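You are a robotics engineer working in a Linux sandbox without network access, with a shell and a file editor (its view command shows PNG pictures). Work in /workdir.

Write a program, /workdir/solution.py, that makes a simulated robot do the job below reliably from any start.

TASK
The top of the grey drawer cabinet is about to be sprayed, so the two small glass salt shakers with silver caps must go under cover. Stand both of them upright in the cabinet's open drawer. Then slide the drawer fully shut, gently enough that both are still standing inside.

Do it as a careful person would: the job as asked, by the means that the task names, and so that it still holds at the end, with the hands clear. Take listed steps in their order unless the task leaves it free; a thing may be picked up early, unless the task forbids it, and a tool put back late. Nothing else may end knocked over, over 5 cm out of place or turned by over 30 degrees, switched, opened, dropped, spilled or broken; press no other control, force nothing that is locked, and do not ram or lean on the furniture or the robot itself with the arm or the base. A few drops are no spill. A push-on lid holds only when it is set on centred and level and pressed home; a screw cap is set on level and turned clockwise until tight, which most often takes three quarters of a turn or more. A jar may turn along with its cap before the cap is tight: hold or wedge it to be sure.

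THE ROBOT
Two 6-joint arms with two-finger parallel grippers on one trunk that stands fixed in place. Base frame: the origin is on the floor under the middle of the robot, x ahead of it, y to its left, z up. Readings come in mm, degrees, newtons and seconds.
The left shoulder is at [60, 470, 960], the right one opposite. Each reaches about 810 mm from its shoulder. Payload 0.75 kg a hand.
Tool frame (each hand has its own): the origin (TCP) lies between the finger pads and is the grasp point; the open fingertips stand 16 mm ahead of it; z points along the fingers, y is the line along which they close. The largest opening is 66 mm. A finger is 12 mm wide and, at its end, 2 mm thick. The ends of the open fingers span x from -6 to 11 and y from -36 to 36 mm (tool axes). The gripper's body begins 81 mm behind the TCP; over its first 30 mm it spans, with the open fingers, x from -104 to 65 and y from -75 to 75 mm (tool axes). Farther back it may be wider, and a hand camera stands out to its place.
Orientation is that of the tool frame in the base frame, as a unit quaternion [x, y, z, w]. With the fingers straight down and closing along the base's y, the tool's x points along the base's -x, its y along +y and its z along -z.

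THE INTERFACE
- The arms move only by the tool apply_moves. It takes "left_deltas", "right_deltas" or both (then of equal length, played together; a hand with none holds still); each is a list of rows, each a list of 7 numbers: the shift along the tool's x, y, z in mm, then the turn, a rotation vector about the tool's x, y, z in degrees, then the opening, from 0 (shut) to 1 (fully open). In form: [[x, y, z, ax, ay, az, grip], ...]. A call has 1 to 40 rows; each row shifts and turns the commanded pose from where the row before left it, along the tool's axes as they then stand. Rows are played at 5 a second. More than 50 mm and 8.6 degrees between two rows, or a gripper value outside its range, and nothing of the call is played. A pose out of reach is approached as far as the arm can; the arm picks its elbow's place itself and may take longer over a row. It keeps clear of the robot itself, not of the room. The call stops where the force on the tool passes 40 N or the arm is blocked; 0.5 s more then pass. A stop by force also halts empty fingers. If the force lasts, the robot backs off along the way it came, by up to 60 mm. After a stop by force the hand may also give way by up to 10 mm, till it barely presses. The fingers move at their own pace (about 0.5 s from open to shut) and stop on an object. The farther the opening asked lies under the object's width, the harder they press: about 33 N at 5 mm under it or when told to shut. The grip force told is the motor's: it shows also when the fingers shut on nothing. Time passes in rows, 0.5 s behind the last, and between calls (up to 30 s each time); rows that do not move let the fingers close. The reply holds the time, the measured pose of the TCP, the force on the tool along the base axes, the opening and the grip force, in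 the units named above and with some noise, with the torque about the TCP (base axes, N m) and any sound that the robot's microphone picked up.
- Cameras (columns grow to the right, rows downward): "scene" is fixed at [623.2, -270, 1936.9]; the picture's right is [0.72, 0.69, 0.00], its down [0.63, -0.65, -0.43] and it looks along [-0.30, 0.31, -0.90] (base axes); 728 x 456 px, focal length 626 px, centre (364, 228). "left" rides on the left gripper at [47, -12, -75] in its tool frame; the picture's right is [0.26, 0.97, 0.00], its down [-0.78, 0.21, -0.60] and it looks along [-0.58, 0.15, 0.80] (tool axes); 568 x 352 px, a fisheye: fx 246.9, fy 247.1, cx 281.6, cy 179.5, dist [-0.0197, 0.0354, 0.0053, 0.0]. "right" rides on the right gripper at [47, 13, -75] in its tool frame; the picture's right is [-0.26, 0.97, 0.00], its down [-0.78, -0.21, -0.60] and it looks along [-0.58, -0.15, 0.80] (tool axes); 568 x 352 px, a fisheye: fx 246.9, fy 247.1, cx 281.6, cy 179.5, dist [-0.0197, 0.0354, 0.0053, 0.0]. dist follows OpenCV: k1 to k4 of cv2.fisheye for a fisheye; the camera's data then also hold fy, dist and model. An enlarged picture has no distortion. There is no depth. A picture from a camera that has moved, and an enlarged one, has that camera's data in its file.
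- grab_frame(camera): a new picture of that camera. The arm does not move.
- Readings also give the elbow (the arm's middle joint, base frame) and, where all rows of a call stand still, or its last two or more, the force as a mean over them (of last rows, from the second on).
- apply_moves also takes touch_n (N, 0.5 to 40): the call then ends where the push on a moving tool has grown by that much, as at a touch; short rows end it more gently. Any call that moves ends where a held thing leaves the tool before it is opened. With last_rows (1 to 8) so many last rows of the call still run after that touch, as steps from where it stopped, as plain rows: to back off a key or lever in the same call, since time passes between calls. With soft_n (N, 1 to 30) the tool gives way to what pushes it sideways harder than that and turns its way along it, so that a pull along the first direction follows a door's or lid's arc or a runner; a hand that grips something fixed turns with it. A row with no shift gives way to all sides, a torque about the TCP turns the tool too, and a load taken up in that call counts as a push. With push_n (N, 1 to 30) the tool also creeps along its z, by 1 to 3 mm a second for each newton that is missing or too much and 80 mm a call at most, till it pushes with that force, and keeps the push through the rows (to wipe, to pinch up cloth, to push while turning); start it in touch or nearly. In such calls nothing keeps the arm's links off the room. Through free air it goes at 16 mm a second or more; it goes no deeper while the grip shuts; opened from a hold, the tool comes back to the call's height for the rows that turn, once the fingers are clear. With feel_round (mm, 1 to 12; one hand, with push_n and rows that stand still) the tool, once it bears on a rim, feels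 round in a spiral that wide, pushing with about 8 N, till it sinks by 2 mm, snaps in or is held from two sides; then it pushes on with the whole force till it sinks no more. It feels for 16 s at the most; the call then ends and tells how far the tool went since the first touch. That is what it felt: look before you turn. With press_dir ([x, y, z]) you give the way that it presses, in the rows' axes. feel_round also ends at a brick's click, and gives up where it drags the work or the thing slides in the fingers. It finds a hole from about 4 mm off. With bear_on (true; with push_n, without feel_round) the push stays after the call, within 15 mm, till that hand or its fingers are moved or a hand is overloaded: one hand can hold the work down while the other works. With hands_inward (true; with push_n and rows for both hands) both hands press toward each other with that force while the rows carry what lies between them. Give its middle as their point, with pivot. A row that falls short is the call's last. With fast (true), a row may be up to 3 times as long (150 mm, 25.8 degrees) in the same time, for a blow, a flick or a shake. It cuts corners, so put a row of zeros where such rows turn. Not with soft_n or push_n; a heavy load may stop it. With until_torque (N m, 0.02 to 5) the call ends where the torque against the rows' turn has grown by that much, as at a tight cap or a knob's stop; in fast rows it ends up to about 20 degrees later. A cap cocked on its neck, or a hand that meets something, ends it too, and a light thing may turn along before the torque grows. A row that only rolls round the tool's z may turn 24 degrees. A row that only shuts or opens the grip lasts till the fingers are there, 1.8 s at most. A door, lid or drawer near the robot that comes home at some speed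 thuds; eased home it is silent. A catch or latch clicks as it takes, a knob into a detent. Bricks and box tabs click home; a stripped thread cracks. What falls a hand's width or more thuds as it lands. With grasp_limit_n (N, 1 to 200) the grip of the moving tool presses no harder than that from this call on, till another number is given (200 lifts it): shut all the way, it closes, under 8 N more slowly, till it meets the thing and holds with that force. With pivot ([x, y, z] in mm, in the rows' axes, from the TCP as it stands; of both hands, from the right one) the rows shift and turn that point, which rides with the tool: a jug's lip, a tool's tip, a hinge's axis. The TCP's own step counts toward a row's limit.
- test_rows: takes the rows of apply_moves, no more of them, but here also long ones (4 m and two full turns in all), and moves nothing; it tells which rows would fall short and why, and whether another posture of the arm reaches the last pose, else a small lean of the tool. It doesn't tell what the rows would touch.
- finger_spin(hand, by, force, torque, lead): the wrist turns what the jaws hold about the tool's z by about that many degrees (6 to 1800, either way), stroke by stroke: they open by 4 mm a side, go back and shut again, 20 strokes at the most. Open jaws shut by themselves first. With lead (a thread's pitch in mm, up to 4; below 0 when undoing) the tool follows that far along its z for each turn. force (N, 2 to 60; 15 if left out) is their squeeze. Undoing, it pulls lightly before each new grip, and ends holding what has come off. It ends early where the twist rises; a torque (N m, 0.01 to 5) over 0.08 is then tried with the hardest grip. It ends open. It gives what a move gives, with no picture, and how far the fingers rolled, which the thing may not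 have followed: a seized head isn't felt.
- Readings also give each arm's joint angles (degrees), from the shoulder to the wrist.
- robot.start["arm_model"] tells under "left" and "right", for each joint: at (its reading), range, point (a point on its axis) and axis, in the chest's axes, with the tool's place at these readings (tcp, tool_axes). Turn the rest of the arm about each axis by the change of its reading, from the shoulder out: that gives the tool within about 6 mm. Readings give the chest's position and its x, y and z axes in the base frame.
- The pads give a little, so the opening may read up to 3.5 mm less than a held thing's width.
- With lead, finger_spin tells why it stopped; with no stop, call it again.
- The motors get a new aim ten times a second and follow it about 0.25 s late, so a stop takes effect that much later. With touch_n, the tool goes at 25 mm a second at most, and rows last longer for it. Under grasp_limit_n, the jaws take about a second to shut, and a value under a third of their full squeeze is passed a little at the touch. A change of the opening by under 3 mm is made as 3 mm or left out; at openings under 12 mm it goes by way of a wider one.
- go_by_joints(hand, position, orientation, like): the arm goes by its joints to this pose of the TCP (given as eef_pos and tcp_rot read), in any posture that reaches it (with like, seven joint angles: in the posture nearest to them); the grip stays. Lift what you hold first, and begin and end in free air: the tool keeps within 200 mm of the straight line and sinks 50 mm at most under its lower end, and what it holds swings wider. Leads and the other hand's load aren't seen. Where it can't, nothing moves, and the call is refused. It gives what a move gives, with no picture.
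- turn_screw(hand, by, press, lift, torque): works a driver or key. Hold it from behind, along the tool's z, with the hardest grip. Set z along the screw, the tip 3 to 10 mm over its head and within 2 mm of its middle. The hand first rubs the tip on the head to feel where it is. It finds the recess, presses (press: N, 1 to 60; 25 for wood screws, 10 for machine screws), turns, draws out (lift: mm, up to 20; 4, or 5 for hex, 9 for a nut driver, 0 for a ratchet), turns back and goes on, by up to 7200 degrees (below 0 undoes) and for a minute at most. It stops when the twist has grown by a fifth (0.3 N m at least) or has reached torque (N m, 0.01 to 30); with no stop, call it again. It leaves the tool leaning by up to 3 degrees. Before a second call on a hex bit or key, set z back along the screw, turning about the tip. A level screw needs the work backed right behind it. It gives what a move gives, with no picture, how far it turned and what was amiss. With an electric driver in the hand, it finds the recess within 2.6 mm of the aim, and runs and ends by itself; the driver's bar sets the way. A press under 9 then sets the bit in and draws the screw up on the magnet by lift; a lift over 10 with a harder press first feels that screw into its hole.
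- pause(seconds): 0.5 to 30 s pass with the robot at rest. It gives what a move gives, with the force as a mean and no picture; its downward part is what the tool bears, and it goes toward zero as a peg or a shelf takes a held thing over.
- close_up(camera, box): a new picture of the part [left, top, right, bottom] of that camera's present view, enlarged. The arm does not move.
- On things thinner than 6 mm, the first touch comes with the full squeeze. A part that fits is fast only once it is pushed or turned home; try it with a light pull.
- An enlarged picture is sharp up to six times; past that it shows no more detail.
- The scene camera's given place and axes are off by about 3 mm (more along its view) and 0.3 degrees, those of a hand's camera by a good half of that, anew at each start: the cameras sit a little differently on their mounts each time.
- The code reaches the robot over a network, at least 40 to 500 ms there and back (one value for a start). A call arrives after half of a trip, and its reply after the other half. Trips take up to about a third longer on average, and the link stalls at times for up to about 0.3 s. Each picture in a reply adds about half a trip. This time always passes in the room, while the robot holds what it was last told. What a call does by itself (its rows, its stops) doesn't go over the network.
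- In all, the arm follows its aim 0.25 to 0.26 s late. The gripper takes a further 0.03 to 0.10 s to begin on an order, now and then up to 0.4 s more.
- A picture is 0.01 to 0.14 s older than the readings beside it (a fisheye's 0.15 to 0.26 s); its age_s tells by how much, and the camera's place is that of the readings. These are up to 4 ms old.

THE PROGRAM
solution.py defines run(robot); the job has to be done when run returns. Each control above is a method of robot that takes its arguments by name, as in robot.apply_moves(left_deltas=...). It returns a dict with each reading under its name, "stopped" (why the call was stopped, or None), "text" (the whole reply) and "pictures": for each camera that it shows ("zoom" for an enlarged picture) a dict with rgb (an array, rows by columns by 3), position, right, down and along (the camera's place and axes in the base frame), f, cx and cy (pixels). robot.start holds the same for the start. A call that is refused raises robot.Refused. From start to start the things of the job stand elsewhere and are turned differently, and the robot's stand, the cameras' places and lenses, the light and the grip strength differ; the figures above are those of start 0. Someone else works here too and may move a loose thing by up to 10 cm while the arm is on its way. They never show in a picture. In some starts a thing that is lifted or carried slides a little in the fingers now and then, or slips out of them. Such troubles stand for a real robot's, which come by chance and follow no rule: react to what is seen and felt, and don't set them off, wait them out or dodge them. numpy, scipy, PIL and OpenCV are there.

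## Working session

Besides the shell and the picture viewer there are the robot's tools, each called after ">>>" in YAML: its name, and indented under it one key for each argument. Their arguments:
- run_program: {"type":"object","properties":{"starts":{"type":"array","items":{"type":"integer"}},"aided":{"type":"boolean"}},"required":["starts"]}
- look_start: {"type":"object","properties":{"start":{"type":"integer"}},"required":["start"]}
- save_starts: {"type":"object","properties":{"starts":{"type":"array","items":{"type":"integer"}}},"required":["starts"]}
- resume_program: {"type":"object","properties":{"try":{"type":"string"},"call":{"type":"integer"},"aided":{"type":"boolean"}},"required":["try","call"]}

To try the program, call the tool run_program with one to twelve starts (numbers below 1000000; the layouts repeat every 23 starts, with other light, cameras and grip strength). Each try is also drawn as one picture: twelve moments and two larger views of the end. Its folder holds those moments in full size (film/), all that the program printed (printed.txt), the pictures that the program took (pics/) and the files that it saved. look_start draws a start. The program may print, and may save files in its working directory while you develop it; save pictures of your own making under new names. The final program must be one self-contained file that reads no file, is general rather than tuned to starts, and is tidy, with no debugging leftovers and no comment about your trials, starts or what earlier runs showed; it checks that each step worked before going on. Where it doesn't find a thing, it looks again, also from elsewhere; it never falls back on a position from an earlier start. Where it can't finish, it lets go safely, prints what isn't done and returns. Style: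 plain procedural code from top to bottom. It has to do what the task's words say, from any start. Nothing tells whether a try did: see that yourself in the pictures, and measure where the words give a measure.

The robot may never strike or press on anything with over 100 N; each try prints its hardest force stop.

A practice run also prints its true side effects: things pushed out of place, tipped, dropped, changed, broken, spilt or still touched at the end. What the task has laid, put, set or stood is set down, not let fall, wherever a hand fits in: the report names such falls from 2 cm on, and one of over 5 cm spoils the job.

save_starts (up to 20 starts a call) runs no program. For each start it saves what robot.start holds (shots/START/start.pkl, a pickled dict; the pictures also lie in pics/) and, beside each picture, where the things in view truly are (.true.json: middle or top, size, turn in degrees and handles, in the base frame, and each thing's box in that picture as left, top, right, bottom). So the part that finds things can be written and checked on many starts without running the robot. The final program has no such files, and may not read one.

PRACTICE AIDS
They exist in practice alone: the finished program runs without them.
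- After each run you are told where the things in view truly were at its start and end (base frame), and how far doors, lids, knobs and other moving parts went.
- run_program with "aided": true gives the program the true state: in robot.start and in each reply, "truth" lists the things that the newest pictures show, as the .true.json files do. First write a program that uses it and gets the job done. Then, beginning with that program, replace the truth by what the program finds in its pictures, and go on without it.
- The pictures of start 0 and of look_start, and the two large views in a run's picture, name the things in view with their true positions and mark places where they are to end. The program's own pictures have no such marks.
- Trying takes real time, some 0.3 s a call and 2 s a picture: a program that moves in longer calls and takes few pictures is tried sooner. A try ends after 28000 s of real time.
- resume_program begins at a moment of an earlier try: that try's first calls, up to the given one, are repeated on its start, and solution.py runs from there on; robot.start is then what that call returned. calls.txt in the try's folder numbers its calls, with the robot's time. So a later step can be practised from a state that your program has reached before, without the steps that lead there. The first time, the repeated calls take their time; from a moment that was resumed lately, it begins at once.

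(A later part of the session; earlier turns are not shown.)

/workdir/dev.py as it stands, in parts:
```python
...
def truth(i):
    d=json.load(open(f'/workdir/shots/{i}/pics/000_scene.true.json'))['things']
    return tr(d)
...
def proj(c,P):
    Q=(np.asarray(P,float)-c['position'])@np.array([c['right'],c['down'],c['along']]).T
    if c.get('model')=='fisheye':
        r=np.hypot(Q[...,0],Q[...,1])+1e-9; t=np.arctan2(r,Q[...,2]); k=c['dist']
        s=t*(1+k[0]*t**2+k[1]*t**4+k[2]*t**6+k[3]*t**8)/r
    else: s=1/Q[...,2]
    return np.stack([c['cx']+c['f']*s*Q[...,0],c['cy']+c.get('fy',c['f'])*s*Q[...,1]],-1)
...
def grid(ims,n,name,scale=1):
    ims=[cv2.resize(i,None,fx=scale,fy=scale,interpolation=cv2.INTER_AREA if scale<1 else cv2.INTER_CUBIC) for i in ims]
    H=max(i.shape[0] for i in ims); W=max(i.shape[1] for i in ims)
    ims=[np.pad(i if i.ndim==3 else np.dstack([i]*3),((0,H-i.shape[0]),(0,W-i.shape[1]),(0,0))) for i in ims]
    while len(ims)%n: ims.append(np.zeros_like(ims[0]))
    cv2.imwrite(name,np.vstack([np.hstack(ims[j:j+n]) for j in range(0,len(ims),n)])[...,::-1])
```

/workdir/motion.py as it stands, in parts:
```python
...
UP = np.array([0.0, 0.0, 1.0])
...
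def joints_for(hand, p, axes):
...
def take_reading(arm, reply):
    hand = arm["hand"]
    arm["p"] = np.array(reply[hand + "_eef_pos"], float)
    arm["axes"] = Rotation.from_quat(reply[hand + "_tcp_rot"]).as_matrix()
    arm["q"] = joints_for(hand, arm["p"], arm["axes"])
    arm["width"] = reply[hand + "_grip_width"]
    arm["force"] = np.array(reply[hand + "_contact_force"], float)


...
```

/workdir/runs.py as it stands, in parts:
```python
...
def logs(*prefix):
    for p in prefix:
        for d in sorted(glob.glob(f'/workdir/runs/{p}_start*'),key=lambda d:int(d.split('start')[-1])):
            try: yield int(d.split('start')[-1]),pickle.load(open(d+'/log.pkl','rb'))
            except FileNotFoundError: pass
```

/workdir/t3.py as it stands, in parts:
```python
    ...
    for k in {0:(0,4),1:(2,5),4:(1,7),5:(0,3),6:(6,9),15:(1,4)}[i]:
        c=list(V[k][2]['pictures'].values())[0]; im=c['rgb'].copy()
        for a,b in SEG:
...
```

View /workdir/v/a.png

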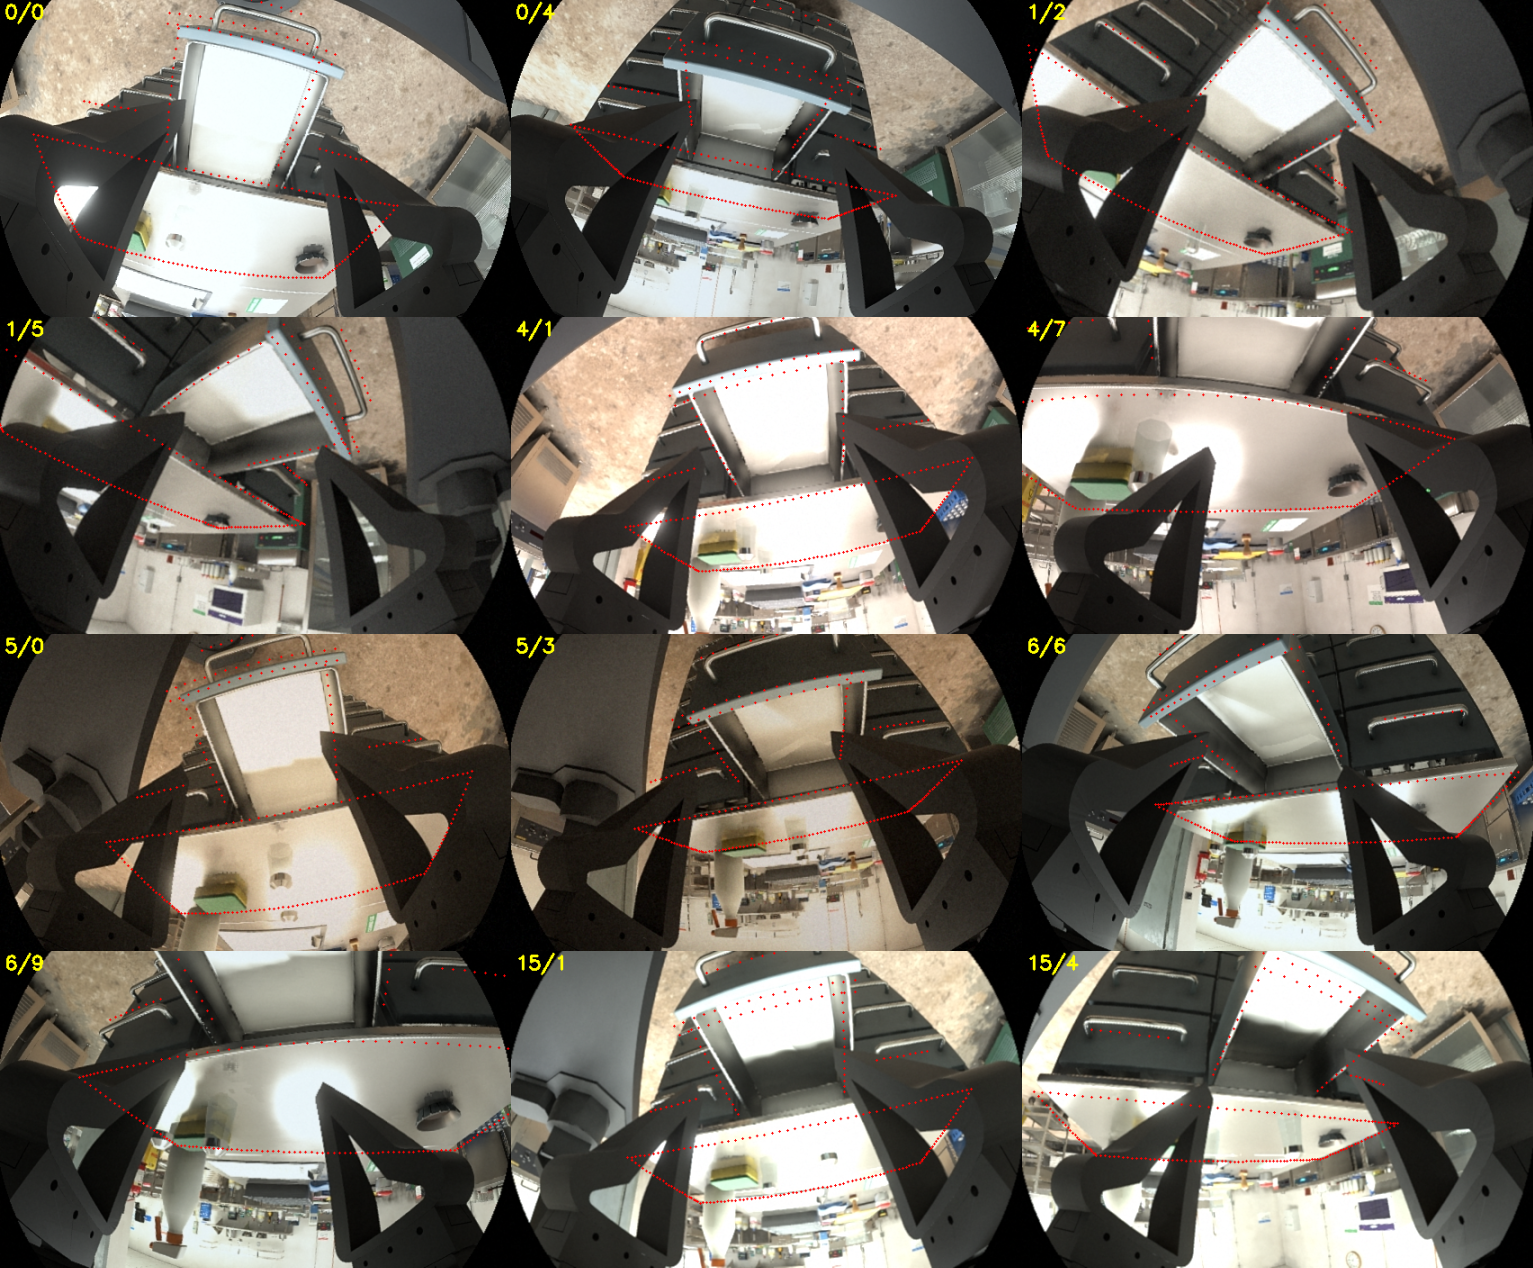

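```bash
cd /workdir; cat > cabfit.py <<'EOF'
from dev import *; from motion import *
def sample(im,uv):
    uv=uv.astype('f')
    return cv2.remap(im,uv[...,0],uv[...,1],cv2.INTER_LINEAR,borderValue=np.nan)
def channels(c):
    rgb=np.log(c['rgb'].astype('f')+12)
    return rgb.mean(2),(rgb[...,2]-rgb[...,0])*3
DIM=dict(ph=104.3,pz=864,pf=35.5,pr=49.5,rb=92.7,rz=850,rf=53,hz=820,ha=0,tb=342,ta=233)
def features(D=DIM,out=200):
    F=[]
    s=200-out
    def add(p0,p1,d,kind,step=8,wt=1):
        n=int(np.linalg.norm(np.subtract(p1,p0))/step)+1
        for p in np.linspace(p0,p1,n): F.append([*p,*d,kind,wt])
    ph,pz,pf,pr,rb,rz,rf,hz,ha,tb,ta=[D[k] for k in 'ph pz pf pr rb rz rf hz ha tb ta'.split()]
    add((ta,-330,900),(ta,330,900),(1,0,0),0,14)
    add((pf,-96,pz),(pf,96,pz),(1,0,0),2,10)
    add((pr,-96,pz),(pr,96,pz),(-1,0,0),2,10,.5)
    for k in (-1,1):
        add((38,k*ph,pz),(47,k*ph,pz),(0,-k,0),2,3)
        add((65,k*rb,rz),(215,k*rb,rz),(0,1,0),1)
        add((245,k*tb,900),(445,k*tb,900),(0,-k,0),0,25)
        add((200+ha,k*219-52,hz),(200+ha,k*219+52,hz),(1,0,0),1,13,.5)
        add((14,k*67,hz),(26,k*67,hz),(0,1,0),1,4,.5)
    add((ha,-52,hz),(ha,52,hz),(1,0,0),1,13,.5)
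    return np.array(F)
def finger_mask(c,p,axes,opening):
    m=np.zeros(c['rgb'].shape[:2],'u1')
    for side in (-1,1):
        P=[]
        for z in range(18,-66,-4):
            t=min(1,(18-z)/64); P+=[[x,side*(opening/2+y),z] for x in (-5-25*t,9+21*t) for y in (-1,3+21*t)]
        cv2.fillConvexPoly(m,cv2.convexHull(proj(c,np.array(P)@axes.T+p).astype('i')),1)
    if c.get('model')=='fisheye':
        y,x=np.indices(m.shape); m|=np.hypot(x-c['cx'],y-c['cy'])>275
    return m>0
def score(c,ch,P,Dr,kind,wt,w,sig):
    # P: (h,n,3)
    uv=proj(c,P); n=proj(c,P[0]+Dr)-uv[0]; t=proj(c,P[0]+np.cross(Dr,UP))-uv[0]
    t/=np.linalg.norm(t,axis=1,keepdims=True); n-=t*(n*t).sum(1,keepdims=True); n/=np.linalg.norm(n,axis=1,keepdims=True)+1e-9
    S=np.zeros(uv.shape[:2],'f')
    for k in range(3):
        m=kind==k; im=ch[k==2]
        a,b=sample(im,uv[:,m]+w*n[m]),sample(im,uv[:,m]-w*n[m])
        if k==1: a,b=sample(im,uv[:,m]),np.maximum(a,b)
        d=np.nan_to_num(a-b); d=np.maximum(d,-.05); S[:,m]=d/(np.abs(d)+(.15 if k==1 else .4))
    return S@wt/wt.sum()
def fit_hand(c,p,axes,opening,o,R,F,seed=0,x0=None):
    rng=np.random.default_rng(seed)
    ch0=channels(c); m=finger_mask(c,p,axes,opening)
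    P=F[:,:3]@R.T+o; Dr=F[:,3:6]@R.T; piv=p-100*axes[:,2]
    mean=np.zeros(6) if x0 is None else x0; sd0=np.array([2.5]*3+[5]*3); cov=np.diag(sd0**2)
    for it,(sig,N) in enumerate([(4,3000),(3,2000),(2.5,1500),(2,1000),(1.5,800),(1.2,600),(1,500),(1,500),(.8,400),(.8,400),(.8,400),(.8,400)]):
        if x0 is not None and it<4: cov=np.diag((sd0*.15)**2); continue
        ch=[np.where(m,np.nan,cv2.GaussianBlur(a,(0,0),sig)) for a in ch0]
        X=rng.multivariate_normal(mean,cov,N); X[0]=mean
        Q=Rotation.from_rotvec(X[:,:3],degrees=True).as_matrix()
        Ph=(P-piv-X[:,None,3:])@Q+piv
        s=score(c,ch,Ph,Dr,F[:,6],F[:,7],1+1.3*sig,sig)-.002*((X/sd0)**2).sum(1)
        E=X[np.argsort(-s)[:max(N//40,20)]]; mean=E.mean(0); cov=np.cov(E.T)*1.5+np.diag((sd0*.01)**2)
    Q=Rotation.from_rotvec(mean[:3],degrees=True).as_matrix()
    return mean,s.max(),(P-piv-mean[3:])@Q+piv,Q@(p-piv)+piv+mean[3:],Q@axes
EOF
cat > t4.py <<'EOF'
from cabfit import *; from runs import *
import time
np.set_printoptions(suppress=True,linewidth=170,precision=1)
ims=[];res=[]
for i,L in logs('009'):
    o,R,S=truth(i)
    V=[l for l in L if l[3]=='view']
    for k,v in enumerate(V):
        h=v[1]['camera']; c=v[2]['pictures'][h]
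        ax=np.array([c['right'],c['down'],c['along']]).T
        prev=[l[2] for l in L[:[id(x) for x in L].index(id(v))] if h+'_eef_pos' in l[2]][-1]
        p=np.array(prev[h+'_eef_pos']); axes=Rotation.from_quat(prev[h+'_tcp_rot']).as_matrix()
        t=time.time()
        x,s,P,pt,at=fit_hand(c,p,axes,66,o,R,features())
        q=joints_for(h,p,axes)
        print(i,k,'%.2f'%s,'rot(tool)',axes.T@x[:3],'tcp(tool)',axes.T@(pt-p),'tcp',pt-p,'dq',joints_for(h,pt,at)-q, q[3:].round())
        res.append((i,k,h,p,axes,pt,at,s,x))
        im=c['rgb'].copy()
        for uv in proj(c,P): cv2.circle(im,tuple(uv.round().astype(int)),1,(255,0,0),-1)
        cv2.putText(im,f'{i}/{k} {s:.2f}',(5,20),0,.7,(255,255,0),2); ims.append(im)
print(time.time()-t)
pickle.dump((res,ims),open('v/fits.pkl','wb'))
grid(ims[::7][:9],3,'v/a.png',.9)
EOF
python3 t4.py
```

```text
0 0 0.27 rot(tool) [2.7 2.7 0.3] tcp(tool) [ 5.8 -6.2  5.1] tcp [-5.7 -6.1 -5.3] dq [ 0.6 -0.2  1.4 -3.8 -1.9  0.6] [  1.  96. -56.]
0 1 0.23 rot(tool) [ 2.2  3.2 -0.2] tcp(tool) [ 9.1 -2.2  4.4] tcp [-7.7 -2.2 -6.6] dq [ 0.7 -0.7  1.7 -3.8 -2.2  1. ] [ 14.  81. -72.]
0 2 0.27 rot(tool) [0.5 4.6 0.9] tcp(tool) [6.4 1.5 5.2] tcp [-4.9 -1.1 -6.8] dq [ 1.2 -1.3  2.9 -4.6 -2.7  1.1] [ 15.  98. -96.]
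0 3 0.31 rot(tool) [ 3.1  1.9 -2.2] tcp(tool) [-0.3 -9.  -0. ] tcp [-4.  -8.1  0.2] dq [ 0.8  0.9 -1.2 -4.1  0.3  0.1] [  7.  68. -30.]
0 4 0.25 rot(tool) [-0.3  4.5 -1.6] tcp(tool) [12.7 -7.5 -6.6] tcp [-14.2  -7.5  -0.7] dq [-0.2  1.1 -2.8 -5.   1.7  0.5] [ 32.  72. -92.]
0 5 0.27 rot(tool) [ 2.1  0.3 -3.4] tcp(tool) [ 0.5 -4.3 -2.7] tcp [-4.1 -2.1  2.1] dq [ 0.6 -0.5 -0.1 -3.7  0.1 -0.1] [ 10.  41. -19.]
0 6 0.30 rot(tool) [-0.2 -4.  -1.8] tcp(tool) [ 1.4  0.9 -4.3] tcp [0.4 2.9 3.5] dq [ 2.  -1.7  2.4 -4.2 -2.3  2.1] [-17.  65.  57.]
0 7 0.19 rot(tool) [ 0.3  4.1 -0.8] tcp(tool) [ 8.7 -0.8  4.4] tcp [-4.3 -3.5 -8.1] dq [ 0.8  0.   0.2 -4.1 -0.9  0.2] [ 29.  85. -90.]
0 8 0.16 rot(tool) [ 2.3  0.2 -1.9] tcp(tool) [ 2.2 -1.9  4.9] tcp [-0.4 -1.8 -5.4] dq [ 0.9  0.   1.  -3.2 -2.   0.8] [ 14.  49. -28.]
0 9 0.27 rot(tool) [3.  2.4 0.2] tcp(tool) [ 6.2 -5.7  5.1] tcp [-6.3 -5.7 -5. ] dq [ 0.6 -0.7  2.2 -3.7 -2.5  0.5] [ -0.  97. -56.]
1 0 0.30 rot(tool) [ 1.4 -0.2 -2.1] tcp(tool) [ 3.8 -0.1  2. ] tcp [-3.8 -0.1 -2. ] dq [-0.1 -1.3  2.2 -0.7 -2.1 -2.2] [  0.  92. -52.]
1 1 0.25 rot(tool) [ 1.1  1.7 -2.4] tcp(tool) [ 1.5  0.7 -1.3] tcp [-1.8  0.7  0.9] dq [ 0.9 -0.5  0.2 -2.1 -0.3 -1. ] [ 14.  77. -70.]
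1 2 0.31 rot(tool) [ 0.5  2.6 -1.7] tcp(tool) [-0.7  3.9 -1.6] tcp [-1.6  3.6  1.8] dq [ 1.1 -1.4  1.4 -2.5 -1.  -0.7] [ 15.  91. -95.]
1 3 0.30 rot(tool) [ 1.  -0.6 -2.6] tcp(tool) [ 1.2 -2.2  1.3] tcp [-1.8 -1.5 -1.6] dq [ 0.  -0.5  1.  -0.7 -1.4 -2.4] [  7.  68. -23.]
1 4 0.28 rot(tool) [-0.3  1.  -2.2] tcp(tool) [1.8 0.8 5. ] tcp [ 1.   0.8 -5.2] dq [ 0.7  0.3  0.3 -0.9 -0.7 -1.7] [ 32.  71. -92.]
1 5 0.33 rot(tool) [-0.3  2.7 -2.1] tcp(tool) [-1.7  3.3 -2.8] tcp [-2.1  2.6  3.2] dq [ 0.8 -1.4  1.  -2.5 -0.7 -1.6] [  28.   99. -112.]
1 6 0.27 rot(tool) [ 1.3 -1.3 -2.6] tcp(tool) [ 1.8  3.7 -0.5] tcp [ 0.9  4.  -0.5] dq [ 2.1 -1.2  1.4 -3.3 -1.8  1.7] [ 4. 42. -8.]
1 7 0.29 rot(tool) [-0.1 -2.3 -2.5] tcp(tool) [ 3.4  2.1 -5.5] tcp [1.2 5.5 3.9] dq [ 2.  -1.   0.9 -2.6 -0.3  0.5] [-20.  66.  66.]
1 8 0.19 rot(tool) [-0.2  2.1 -2.8] tcp(tool) [ 1.8 -1.1 -2.3] tcp [-1.8 -2.3  1.1] dq [ 0.5  0.3 -1.3 -2.3  0.9 -1.5] [ 30.  79. -90.]
1 9 0.15 rot(tool) [ 1.2  0.4 -3. ] tcp(tool) [-1.8  1.9  1.4] tcp [ 2.9  0.5 -0.3] dq [ 1.   0.3 -0.5 -2.4 -0.  -0.5] [ 11.  46. -22.]
1 10 0.29 rot(tool) [ 1.   1.4 -2. ] tcp(tool) [-0.  -1.8 -0.2] tcp [ 0.  -1.8  0.2] dq [ 0.7  0.4 -0.5 -1.7  0.3 -1.4] [  0.  92. -52.]
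4 0 0.28 rot(tool) [ 1.  -1.5 -2.5] tcp(tool) [ 2.  -2.9  2.9] tcp [-2.  -3.  -2.9] dq [ 0.8 -0.9  1.9 -1.8 -1.  -1.9] [-1. 97. 56.]
4 1 0.26 rot(tool) [ 0.3 -1.5 -2.7] tcp(tool) [-0.9 -4.7  2.7] tcp [ 1.5 -4.7 -2.3] dq [ 0.3 -0.8  1.8 -1.6 -1.  -1.9] [-14.  79.  72.]
4 2 0.28 rot(tool) [ 0.4  1.2 -2.1] tcp(tool) [-3.7 -3.5 -1.7] tcp [ 4.4 -1.5  2.7] dq [-0.8  0.9 -1.7  0.4  1.9 -3.1] [-8. 69. 29.]
4 3 0.30 rot(tool) [ 1.3 -0.1 -1.5] tcp(tool) [-2.2  4.3 -5.6] tcp [2.8 3.4 6. ] dq [-0.2  2.9 -6.1 -0.2  4.4 -2.5] [-15.  99.  96.]
4 4 0.28 rot(tool) [ 0.4 -1.4 -2.1] tcp(tool) [-3.  -2.5  3.5] tcp [ 4.4 -2.5 -1.5] dq [-0.   0.   0.8 -1.6 -0.3 -1.3] [-31.  74.  91.]
4 5 0.29 rot(tool) [ 0.2  1.  -2.5] tcp(tool) [-2.1 -3.3 -2.1] tcp [ 2.7 -2.1  2.8] dq [-0.8  0.3 -1.1  1.   1.7 -4.1] [-10.  40.  20.]
4 6 0.27 rot(tool) [-0.8  0.4 -3.1] tcp(tool) [ 5.3 -3.8 -1.6] tcp [ 2.8 -6.1 -0.3] dq [-1.2  0.5 -0.6  0.3  1.4 -4.3] [ 17.  64. -57.]
4 7 0.15 rot(tool) [ 0.5  0.5 -3.2] tcp(tool) [-1.3 -2.5  2. ] tcp [ 3.1 -1.1 -1.1] dq [-0.3  0.6 -0.9 -0.1  0.9 -3.4] [-13.  50.  27.]
4 8 0.17 rot(tool) [ 0.8 -0.7 -1.8] tcp(tool) [-0.4  0.8 -6.7] tcp [-2.2  2.2  6. ] dq [ 0.6  0.7 -2.1 -0.7  2.3 -1.9] [-30.  86.  90.]
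4 9 0.30 rot(tool) [ 1.  -1.3 -2.5] tcp(tool) [ 1.7 -3.1  2.7] tcp [-1.7 -3.1 -2.7] dq [ 0.7 -0.8  1.8 -1.6 -0.9 -1.9] [-1. 96. 57.]
5 0 0.33 rot(tool) [2.1 1.3 1.4] tcp(tool) [ 3.  -5.6  1.9] tcp [-6.1 -2.  -1.9] dq [-0.2  0.2  0.   1.6  1.6  1.4] [-1. 96. 98.]
5 1 0.29 rot(tool) [2.6 1.7 1.1] tcp(tool) [-2.6 -9.6  4.8] tcp [-4.1 -9.5 -4.1] dq [-1.  -1.   2.1  2.4  0.5  0.6] [-15.  97. 111.]
5 2 0.25 rot(tool) [0.7 3.5 3.2] tcp(tool) [ 2.5 -8.7  0.1] tcp [-4.6 -7.7 -0.5] dq [-1.6 -1.   0.8  3.5  0.9  1.1] [-16.  82.  83.]
5 3 0.30 rot(tool) [3.3 1.9 1. ] tcp(tool) [-5.7 -8.4  8.6] tcp [  0.5 -12.5  -4.5] dq [-1.7 -1.2  2.4  3.   0.3  0.8] [-26. 104. 118.]
5 4 0.25 rot(tool) [2.  4.  3.9] tcp(tool) [ -0.7 -12.5   1.3] tcp [  0.2 -12.5  -0.7] dq [-2.6 -1.1  0.   4.5  1.4 -0.4] [-32.  70.  95.]
5 5 0.28 rot(tool) [-2.3  1.6  3.9] tcp(tool) [ 9.  -1.6 -5.4] tcp [-7.5 -7.3  1.8] dq [-2.2 -1.4  0.5  4.   2.1 -0.3] [-4. 56. 11.]
5 6 0.16 rot(tool) [1.4 3.2 3. ] tcp(tool) [ 1.1 -9.1  5.6] tcp [-0.6 -9.2 -5.3] dq [-1.8  0.1 -0.1  3.2  1.3  0.1] [-30.  66.  77.]
5 7 0.17 rot(tool) [3.  2.5 1.4] tcp(tool) [-3.7 -4.1 -3.2] tcp [-3.6 -2.6  4.7] dq [-1.3 -0.2 -1.3  3.3  2.   0.5] [-24. 103. 124.]
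5 8 0.32 rot(tool) [1.8 1.4 1.4] tcp(tool) [ 2.5 -6.9  1.8] tcp [-6.6 -3.1 -1.8] dq [-0.3 -0.3  0.8  1.6  1.1  1.3] [-0. 96. 98.]
6 0 0.33 rot(tool) [-2.  -1.7  1.1] tcp(tool) [0.1 5.9 4.3] tcp [-0.   5.9 -4.3] dq [-0.8 -0.6  1.6  2.6 -0.6  0.2] [  0.  89. -47.]
6 1 0.31 rot(tool) [-1.9 -1.5  1.8] tcp(tool) [-4.   5.3  4.3] tcp [ 4.9  5.3 -3.1] dq [-0.1  0.4  0.5  2.3  0.3  0.9] [ 14.  75. -65.]
6 2 0.34 rot(tool) [-1.6 -1.5  0.8] tcp(tool) [-4.4 -4.7 -3.6] tcp [ 5.2 -2.4  4.6] dq [-0.2  2.  -3.3  1.4  3.   1. ] [ 15.  86. -95.]
6 3 0.30 rot(tool) [-1.6  2.3  1.3] tcp(tool) [-3.3  6.  -0.8] tcp [5.6 3.7 1.7] dq [ 0.6  1.9 -2.3  0.9  3.   1.6] [  5.  68. -16.]
6 4 0.31 rot(tool) [-1.  -2.1  1.5] tcp(tool) [-6.2  5.   6. ] tcp [ 8.3  5.  -2.1] dq [ 0.5  0.1  1.   2.4 -0.2  0.5] [ 32.  70. -91.]
6 5 0.38 rot(tool) [-0.7 -1.9  0.4] tcp(tool) [-3.9 -6.9 -5.7] tcp [ 4.7 -5.   6.9] dq [-0.2  2.  -3.9  1.5  3.1  1.3] [  28.   92. -113.]
6 6 0.31 rot(tool) [-0.2  2.8  1.5] tcp(tool) [ 0.8  5.6 -1.7] tcp [2.4 5.3 1. ] dq [ 1.3  1.3 -2.   0.1  3.4  2.5] [-4. 45.  7.]
6 7 0.28 rot(tool) [0.7 1.7 1.9] tcp(tool) [10.9  0.4 -3.1] tcp [-1.4 11.2 -1. ] dq [ 1.1  0.1 -0.3  1.5  1.7  2.4] [-21.  69.  75.]
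6 8 0.16 rot(tool) [-0.9 -1.2  1.6] tcp(tool) [-3.2 -0.7 -6.3] tcp [ 0.  -0.8  7.1] dq [-0.6  0.4 -1.5  1.1  2.1  1.4] [ 31.  74. -88.]
6 9 0.16 rot(tool) [-1.3  1.7  3. ] tcp(tool) [0.5 4.2 4.5] tcp [ 3.5  2.8 -4.2] dq [ 0.1  1.3 -1.3  1.1  1.9  2.4] [  7.  44. -15.]
6 10 0.33 rot(tool) [-2.2 -1.5  1.2] tcp(tool) [-0.   5.4  4.3] tcp [ 0.   5.4 -4.3] dq [-0.8 -0.4  1.3  2.6 -0.3  0.3] [ -0.  91. -47.]
15 0 0.28 rot(tool) [ 2.4 -2.8  1.4] tcp(tool) [-7.  -3.6  3.1] tcp [ 2.5 -7.5 -3. ] dq [ 0.2  1.1 -1.  -2.4  2.8  1.4] [-1. 95. 99.]
15 1 0.26 rot(tool) [ 2.  -2.5  1.3] tcp(tool) [-13.  -2.   4.] tcp [  8.2 -11.   -0.5] dq [-0.8  0.7 -0.5 -1.8  2.4  0.3] [-14.  98. 110.]
15 2 0.19 rot(tool) [ 2.5 -2.8  2. ] tcp(tool) [-6.1 -8.7  8.3] tcp [  5.4 -10.7  -6.1] dq [ 0.2  0.2  1.5 -3.1  0.6  3.1] [-16.  82.  84.]
15 3 0.26 rot(tool) [ 2.2 -2.5  1.3] tcp(tool) [-15.5   1.4   7.1] tcp [ 13.  -11.    1.5] dq [-1.5  0.8 -0.8 -1.5  2.5 -0.3] [-26. 104. 118.]
15 4 0.27 rot(tool) [ 2.8 -1.5  0.8] tcp(tool) [-13.2  -8.5   7.5] tcp [14.4 -9.8  0.2] dq [-1.9  0.7 -0.2 -1.6  1.5 -0.1] [-32.  69.  94.]
15 5 0.23 rot(tool) [1.9 3.7 0.2] tcp(tool) [  4.5 -13.4  -6.6] tcp [  2.4 -14.7   4.6] dq [-1.7  0.5 -2.1 -0.7  5.4 -1.2] [-4. 56. 11.]
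15 6 0.14 rot(tool) [ 3.3 -1.9  1.1] tcp(tool) [ -8.3 -11.1  -4.5] tcp [  1.8 -12.    8. ] dq [ 0.1 -0.2 -0.7 -2.5  3.6  1.7] [-30.  66.  78.]
15 7 0.14 rot(tool) [ 0.4 -2.3  2.5] tcp(tool) [-8.9  2.5 -7.1] tcp [ 3.5 -3.5 10.5] dq [-0.   1.  -2.9 -1.9  3.4  1.2] [-24. 103. 124.]
15 8 0.27 rot(tool) [ 2.4 -2.9  1.9] tcp(tool) [-7.4 -4.3  4. ] tcp [ 2.3 -8.2 -3.9] dq [ 0.3  1.  -0.6 -2.5  2.5  1.9] [-0. 96. 98.]
0.2500896453857422
```

View /workdir/v/a.png

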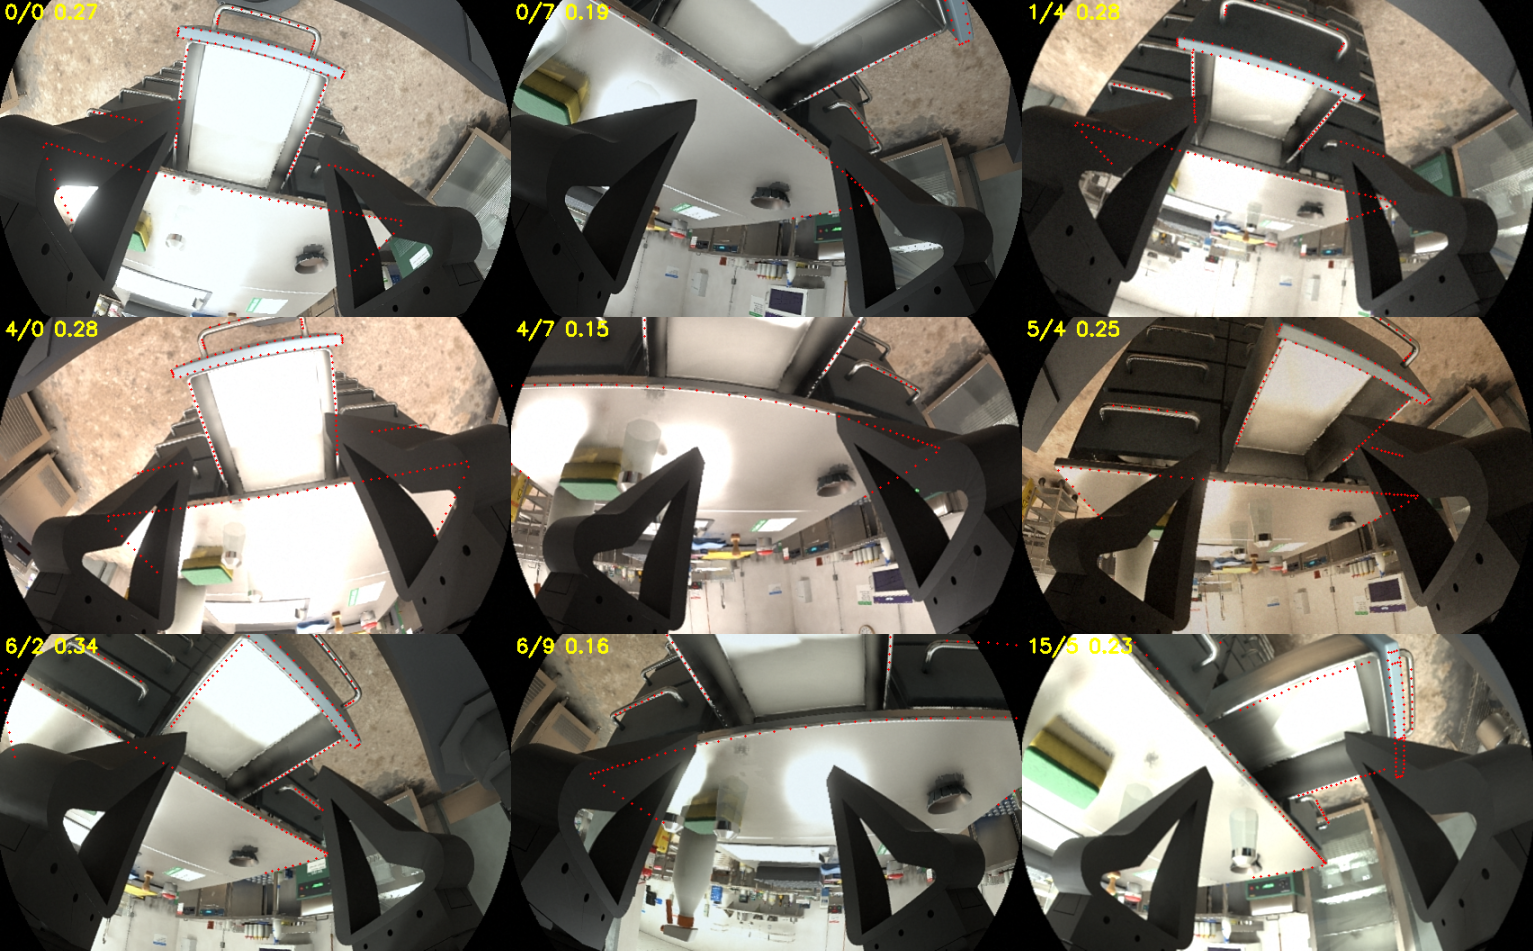

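```bash
cd /workdir; ls; cat motion.py
```

```text
aided.py
cabfit.py
collect.py
dev.py
harness.py
kin.py
motion.py
pics
plan_test.py
runs
runs.py
shots
solution.py
start0
t1.py
t2.py
t3.py
t4.py
tri.py
v
import numpy as np
import cv2
from scipy.spatial.transform import Rotation

UP = np.array([0.0, 0.0, 1.0])
SHOULDER = {"left": np.array([60.0, 470.0, 960.0]), "right": np.array([60.0, -470.0, 960.0])}
UPPER_ARM, FOREARM, HAND_LENGTH = 305.9, 300.0, 200.0
LAG_RISING = np.array([-0.25, -0.35, -0.5, 0.2, 0.3, -0.17])
LAG_FALLING = np.array([0.05, 1.7, 0.3, 0.35, 0.7, 0.0])
TOP_Z, FLOOR_Z, RIM_Z, PLATE_Z = 900.0, 764.0, 858.0, 871.0
GRIP_HEIGHT = 55.0


def turn_z(deg):
    c, s = np.cos(np.radians(deg)), np.sin(np.radians(deg))
    return np.array([[c, -s, 0], [s, c, 0], [0, 0, 1]])


def turn_y(deg):
    c, s = np.cos(np.radians(deg)), np.sin(np.radians(deg))
    return np.array([[c, 0, s], [0, 1, 0], [-s, 0, c]])


def tool_axes(heading, tilt):
    return turn_z(heading) @ turn_y(180 - tilt)


def bearing(v):
    return np.degrees(np.arctan2(v[1], v[0]))


def joints_for(hand, p, axes):
    wrist = p - HAND_LENGTH * axes[:, 2] - SHOULDER[hand]
    d = np.linalg.norm(wrist)
    inner = np.arccos(np.clip((UPPER_ARM**2 + d * d - FOREARM**2) / (2 * UPPER_ARM * d), -1, 1))
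    elbow = np.degrees(np.arccos(np.clip((d * d - UPPER_ARM**2 - FOREARM**2) / (2 * UPPER_ARM * FOREARM), -1, 1)))
    shoulder = np.degrees(np.arccos(wrist[2] / d) - inner)
    m = (turn_z(bearing(wrist)) @ turn_y(shoulder + elbow)).T @ axes
    pitch = np.degrees(np.arccos(np.clip(m[2, 2], -1, 1)))
    return np.array([bearing(wrist), shoulder, elbow, bearing(m[:, 2]), pitch, bearing([-m[2, 0], m[2, 1]])])


def pose_for(hand, q):
    upper = turn_z(q[0]) @ turn_y(q[1])
    fore = upper @ turn_y(q[2])
    axes = fore @ turn_z(q[3]) @ turn_y(q[4]) @ turn_z(q[5])
    return SHOULDER[hand] + UPPER_ARM * upper[:, 2] + FOREARM * fore[:, 2] + HAND_LENGTH * axes[:, 2], axes


def ease(hand, p, axes):
    q = joints_for(hand, p, axes)
    return min(2 * (q[2] - 24), 145 - q[2], q[4] - 10, 122 - q[4], 130 - abs(q[3]), 165 - abs(q[5]))


def new_arm(robot, hand):
    arm = {"hand": hand, "grip": 1.0, "lag": np.array([LAG_RISING, LAG_FALLING])}
    take_reading(arm, robot.start)
    arm["aim"] = arm["q"].copy()
    return arm


def take_reading(arm, reply):
    hand = arm["hand"]
    arm["p"] = np.array(reply[hand + "_eef_pos"], float)
    arm["axes"] = Rotation.from_quat(reply[hand + "_tcp_rot"]).as_matrix()
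    arm["q"] = joints_for(hand, arm["p"], arm["axes"])
    arm["width"] = reply[hand + "_grip_width"]
    arm["force"] = np.array(reply[hand + "_contact_force"], float)


def play(robot, arm, path, rest=1, **options):
    """Run a path of joint angles, leading each joint by its frictional lag."""
    hand = arm["hand"]
    p, axes = pose_for(hand, arm["aim"])
    aim, before, rows = arm["aim"].copy(), arm["q"].copy(), []
    sense = np.zeros(6)
    for q in path:
        moving = np.abs(q - before) > 0.06
        sense = np.where(moving, np.sign(q - before), sense)
        aim = np.where(moving, q - np.where(sense > 0, arm["lag"][0], arm["lag"][1]), aim)
        before = np.where(moving, q, before)
        p1, axes1 = pose_for(hand, aim)
        turn = Rotation.from_matrix(axes.T @ axes1).as_rotvec()
        n = int(max(np.linalg.norm(p1 - p) / 48, np.degrees(np.linalg.norm(turn)) / 8.3)) + 1
        shift = (p1 - p) / n
        for _ in range(n):
            rows.append([*(axes.T @ shift), *np.degrees(turn / n), arm["grip"]])
            axes = axes @ Rotation.from_rotvec(turn / n).as_matrix()
        p, axes = p1, axes1
    rows += [[0, 0, 0, 0, 0, 0, arm["grip"]]] * rest
    for i in range(0, len(rows), 40):
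        reply = robot.apply_moves(**{hand + "_deltas": np.array(rows[i:i + 40], float).tolist()}, **options)
        if reply["stopped"]:
            break
    take_reading(arm, reply)
    lag = arm["q"] - aim
    if reply["stopped"]:
        arm["aim"] = arm["q"].copy()
    else:
        arm["aim"] = aim
        arm["lag"][0] = np.where(sense > 0, np.clip(lag, LAG_RISING - 1.5, LAG_RISING + 1.5), arm["lag"][0])
        arm["lag"][1] = np.where(sense < 0, np.clip(lag, LAG_FALLING - 1.5, LAG_FALLING + 1.5), arm["lag"][1])
    return reply


def line(hand, p0, axes0, p1, axes1, step):
    turn = Rotation.from_matrix(axes0.T @ axes1).as_rotvec()
    n = int(max(np.linalg.norm(p1 - p0) / step, np.degrees(np.linalg.norm(turn)) / (step / 4))) + 1
    return [joints_for(hand, p0 + t * (p1 - p0), axes0 @ Rotation.from_rotvec(t * turn).as_matrix())
            for t in np.arange(1, n + 1) / n]


def move(robot, arm, p, axes, step=20, **options):
    return play(robot, arm, line(arm["hand"], arm["p"], arm["axes"], p, axes, step), **options)


def settle(robot, arm, p, axes, within=1.5, step=20):
    for k in range(5):
        move(robot, arm, p, axes, step)
        if np.linalg.norm(arm["p"] - p) < within:
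            break


def swing(robot, arm, *goals):
    path, q = [], arm["q"]
    for goal in goals:
        n = int(np.abs(goal - q).max() / 4.5) + 1
        path += [q + (goal - q) * t for t in np.arange(1, n + 1) / n]
        q = goal
    return play(robot, arm, path)


def set_grip(robot, arm, opening, **options):
    arm["grip"] = opening / 66.0
    return play(robot, arm, [], rest=3, **options)


def tucked(hand, heading):
    return joints_for(hand, SHOULDER[hand] + turn_z(heading) @ [190, 0, 170], tool_axes(heading, 10))


def block(xs, ys, zs, step=12):
    ticks = [np.linspace(lo, hi, int(np.ceil((hi - lo) / step)) + 1) for lo, hi in (xs, ys, zs)]
    points = np.stack(np.meshgrid(*ticks, indexing="ij"), -1).reshape(-1, 3)
    faces = sum((points[:, i] == ticks[i][0]) | (points[:, i] == ticks[i][-1]) for i in range(3))
    return points[faces >= 2]


def hand_outline(hand, opening):
    fingers = []
    for z in range(16, -73, -8):
        t = min(1, (16 - z) / 64)
        fingers += [[x, side * (opening / 2 + y), z]
                    for side in (-1, 1) for x in (-4 - 25 * t, 8 + 21 * t) for y in (0, 2 + 21 * t)]
    y = -12 if hand == "left" else 13
    return np.vstack([fingers, block((-18, 22), (-77, 77), (-106, -79)), block((43, 65), (y - 13, y + 13), (-92, -70)),
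                      block((-112, -60), (-25, 25), (-137, -92), 25)])


BOXES = np.array([[[233, -341, 0], [555, 341, 900]], [[33, -104, 750], [47, 104, 871]], [[47, -93, 750], [57, 93, 858]],
                  [[47, 87, 750], [330, 93, 858]], [[47, -93, 750], [330, -87, 858]]], float)


def box_gap(points):
    d = np.maximum(BOXES[:, 0] - points[..., None, :], points[..., None, :] - BOXES[:, 1])
    return (np.linalg.norm(np.maximum(d, 0), axis=-1) + np.minimum(d.max(-1), 0)).min((-1, -2))


def shaker_gap(points, foot):
    side = np.hypot(points[..., 0] - foot[0], points[..., 1] - foot[1]) - 18
    return np.hypot(np.maximum(side, 0), np.maximum(points[..., 2] - foot[2] - 73, 0)).min(-1)


def pick_options(hand, foot, others, tilt):
    best = (-99, 0)
    grasp = foot + GRIP_HEIGHT * UP
    radial = bearing(foot - SHOULDER[hand])
    outline = hand_outline(hand, 66)
    for off in (0, -15, 15):
        axes = tool_axes(radial + off, tilt)
        room = min(ease(hand, grasp + d, axes) for d in (0, 30 * UP, -70 * axes[:, 2]))
        points = np.vstack([outline @ axes.T + grasp - back * axes[:, 2] for back in (0, 30)])
        gap = min([shaker_gap(points, o) for o in others] + [99])
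        best = max(best, (min(room * 0.6, gap, 25) - abs(off) * 0.05, radial + off))
    return best


def place_options(hand, cab, stored, tilt, more):
    origin, yaw = cab["origin"], cab["yaw"]
    frame = turn_z(yaw)
    outline = hand_outline(hand, 46)
    spots = np.array([[a, b, FLOOR_Z] for a in range(105, 196, 10) for b in range(-45, 46, 9)], float)
    if more:
        spots = spots[(spots[:, 0] >= 175) & (np.abs(spots[:, 1]) >= 36)]
    best = (-99, None, 0)
    for off in range(-90, 91, 15):
        points = (outline @ tool_axes(off, tilt).T + GRIP_HEIGHT * UP) + spots[:, None]
        gap = np.minimum(box_gap(points), np.minimum(213 - spots[:, 0], 67 - np.abs(spots[:, 1])))
        for other in stored:
            o = frame.T @ (other - origin)
            gap = np.minimum(gap, np.minimum(shaker_gap(points, o), np.linalg.norm(spots - o, axis=1) - 40))
        axes = tool_axes(yaw + off, tilt)
        for i in np.argsort(-gap)[:6]:
            foot = origin + frame @ spots[i]
            room = min(ease(hand, foot + h * UP, axes) for h in (GRIP_HEIGHT, GRIP_HEIGHT + 180))
            score = min(gap[i], room * 0.6, 25) + 0.02 * min(room, 60)
            if score > best[0]:
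                best = (score, foot, yaw + off)
    return best


def plan(cab, standing, stored):
    best = {"score": -999}
    for hand in ("left", "right"):
        for tilt in range(20, 51, 5):
            picks = [(pick_options(hand, f, [o for o in standing if o is not f], tilt), i) for i, f in enumerate(standing)]
            (s1, heading), i = max(picks)
            if s1 < 0:
                continue
            s2, goal, heading2 = place_options(hand, cab, stored, tilt, len(standing) > 1)
            score = min(s1, s2) + 0.1 * (s1 + s2)
            if score > best["score"]:
                best = dict(score=score, s1=s1, s2=s2, hand=hand, tilt=tilt, foot=standing[i], heading=heading, goal=goal, goal_heading=heading2, i=i)
    return best
```

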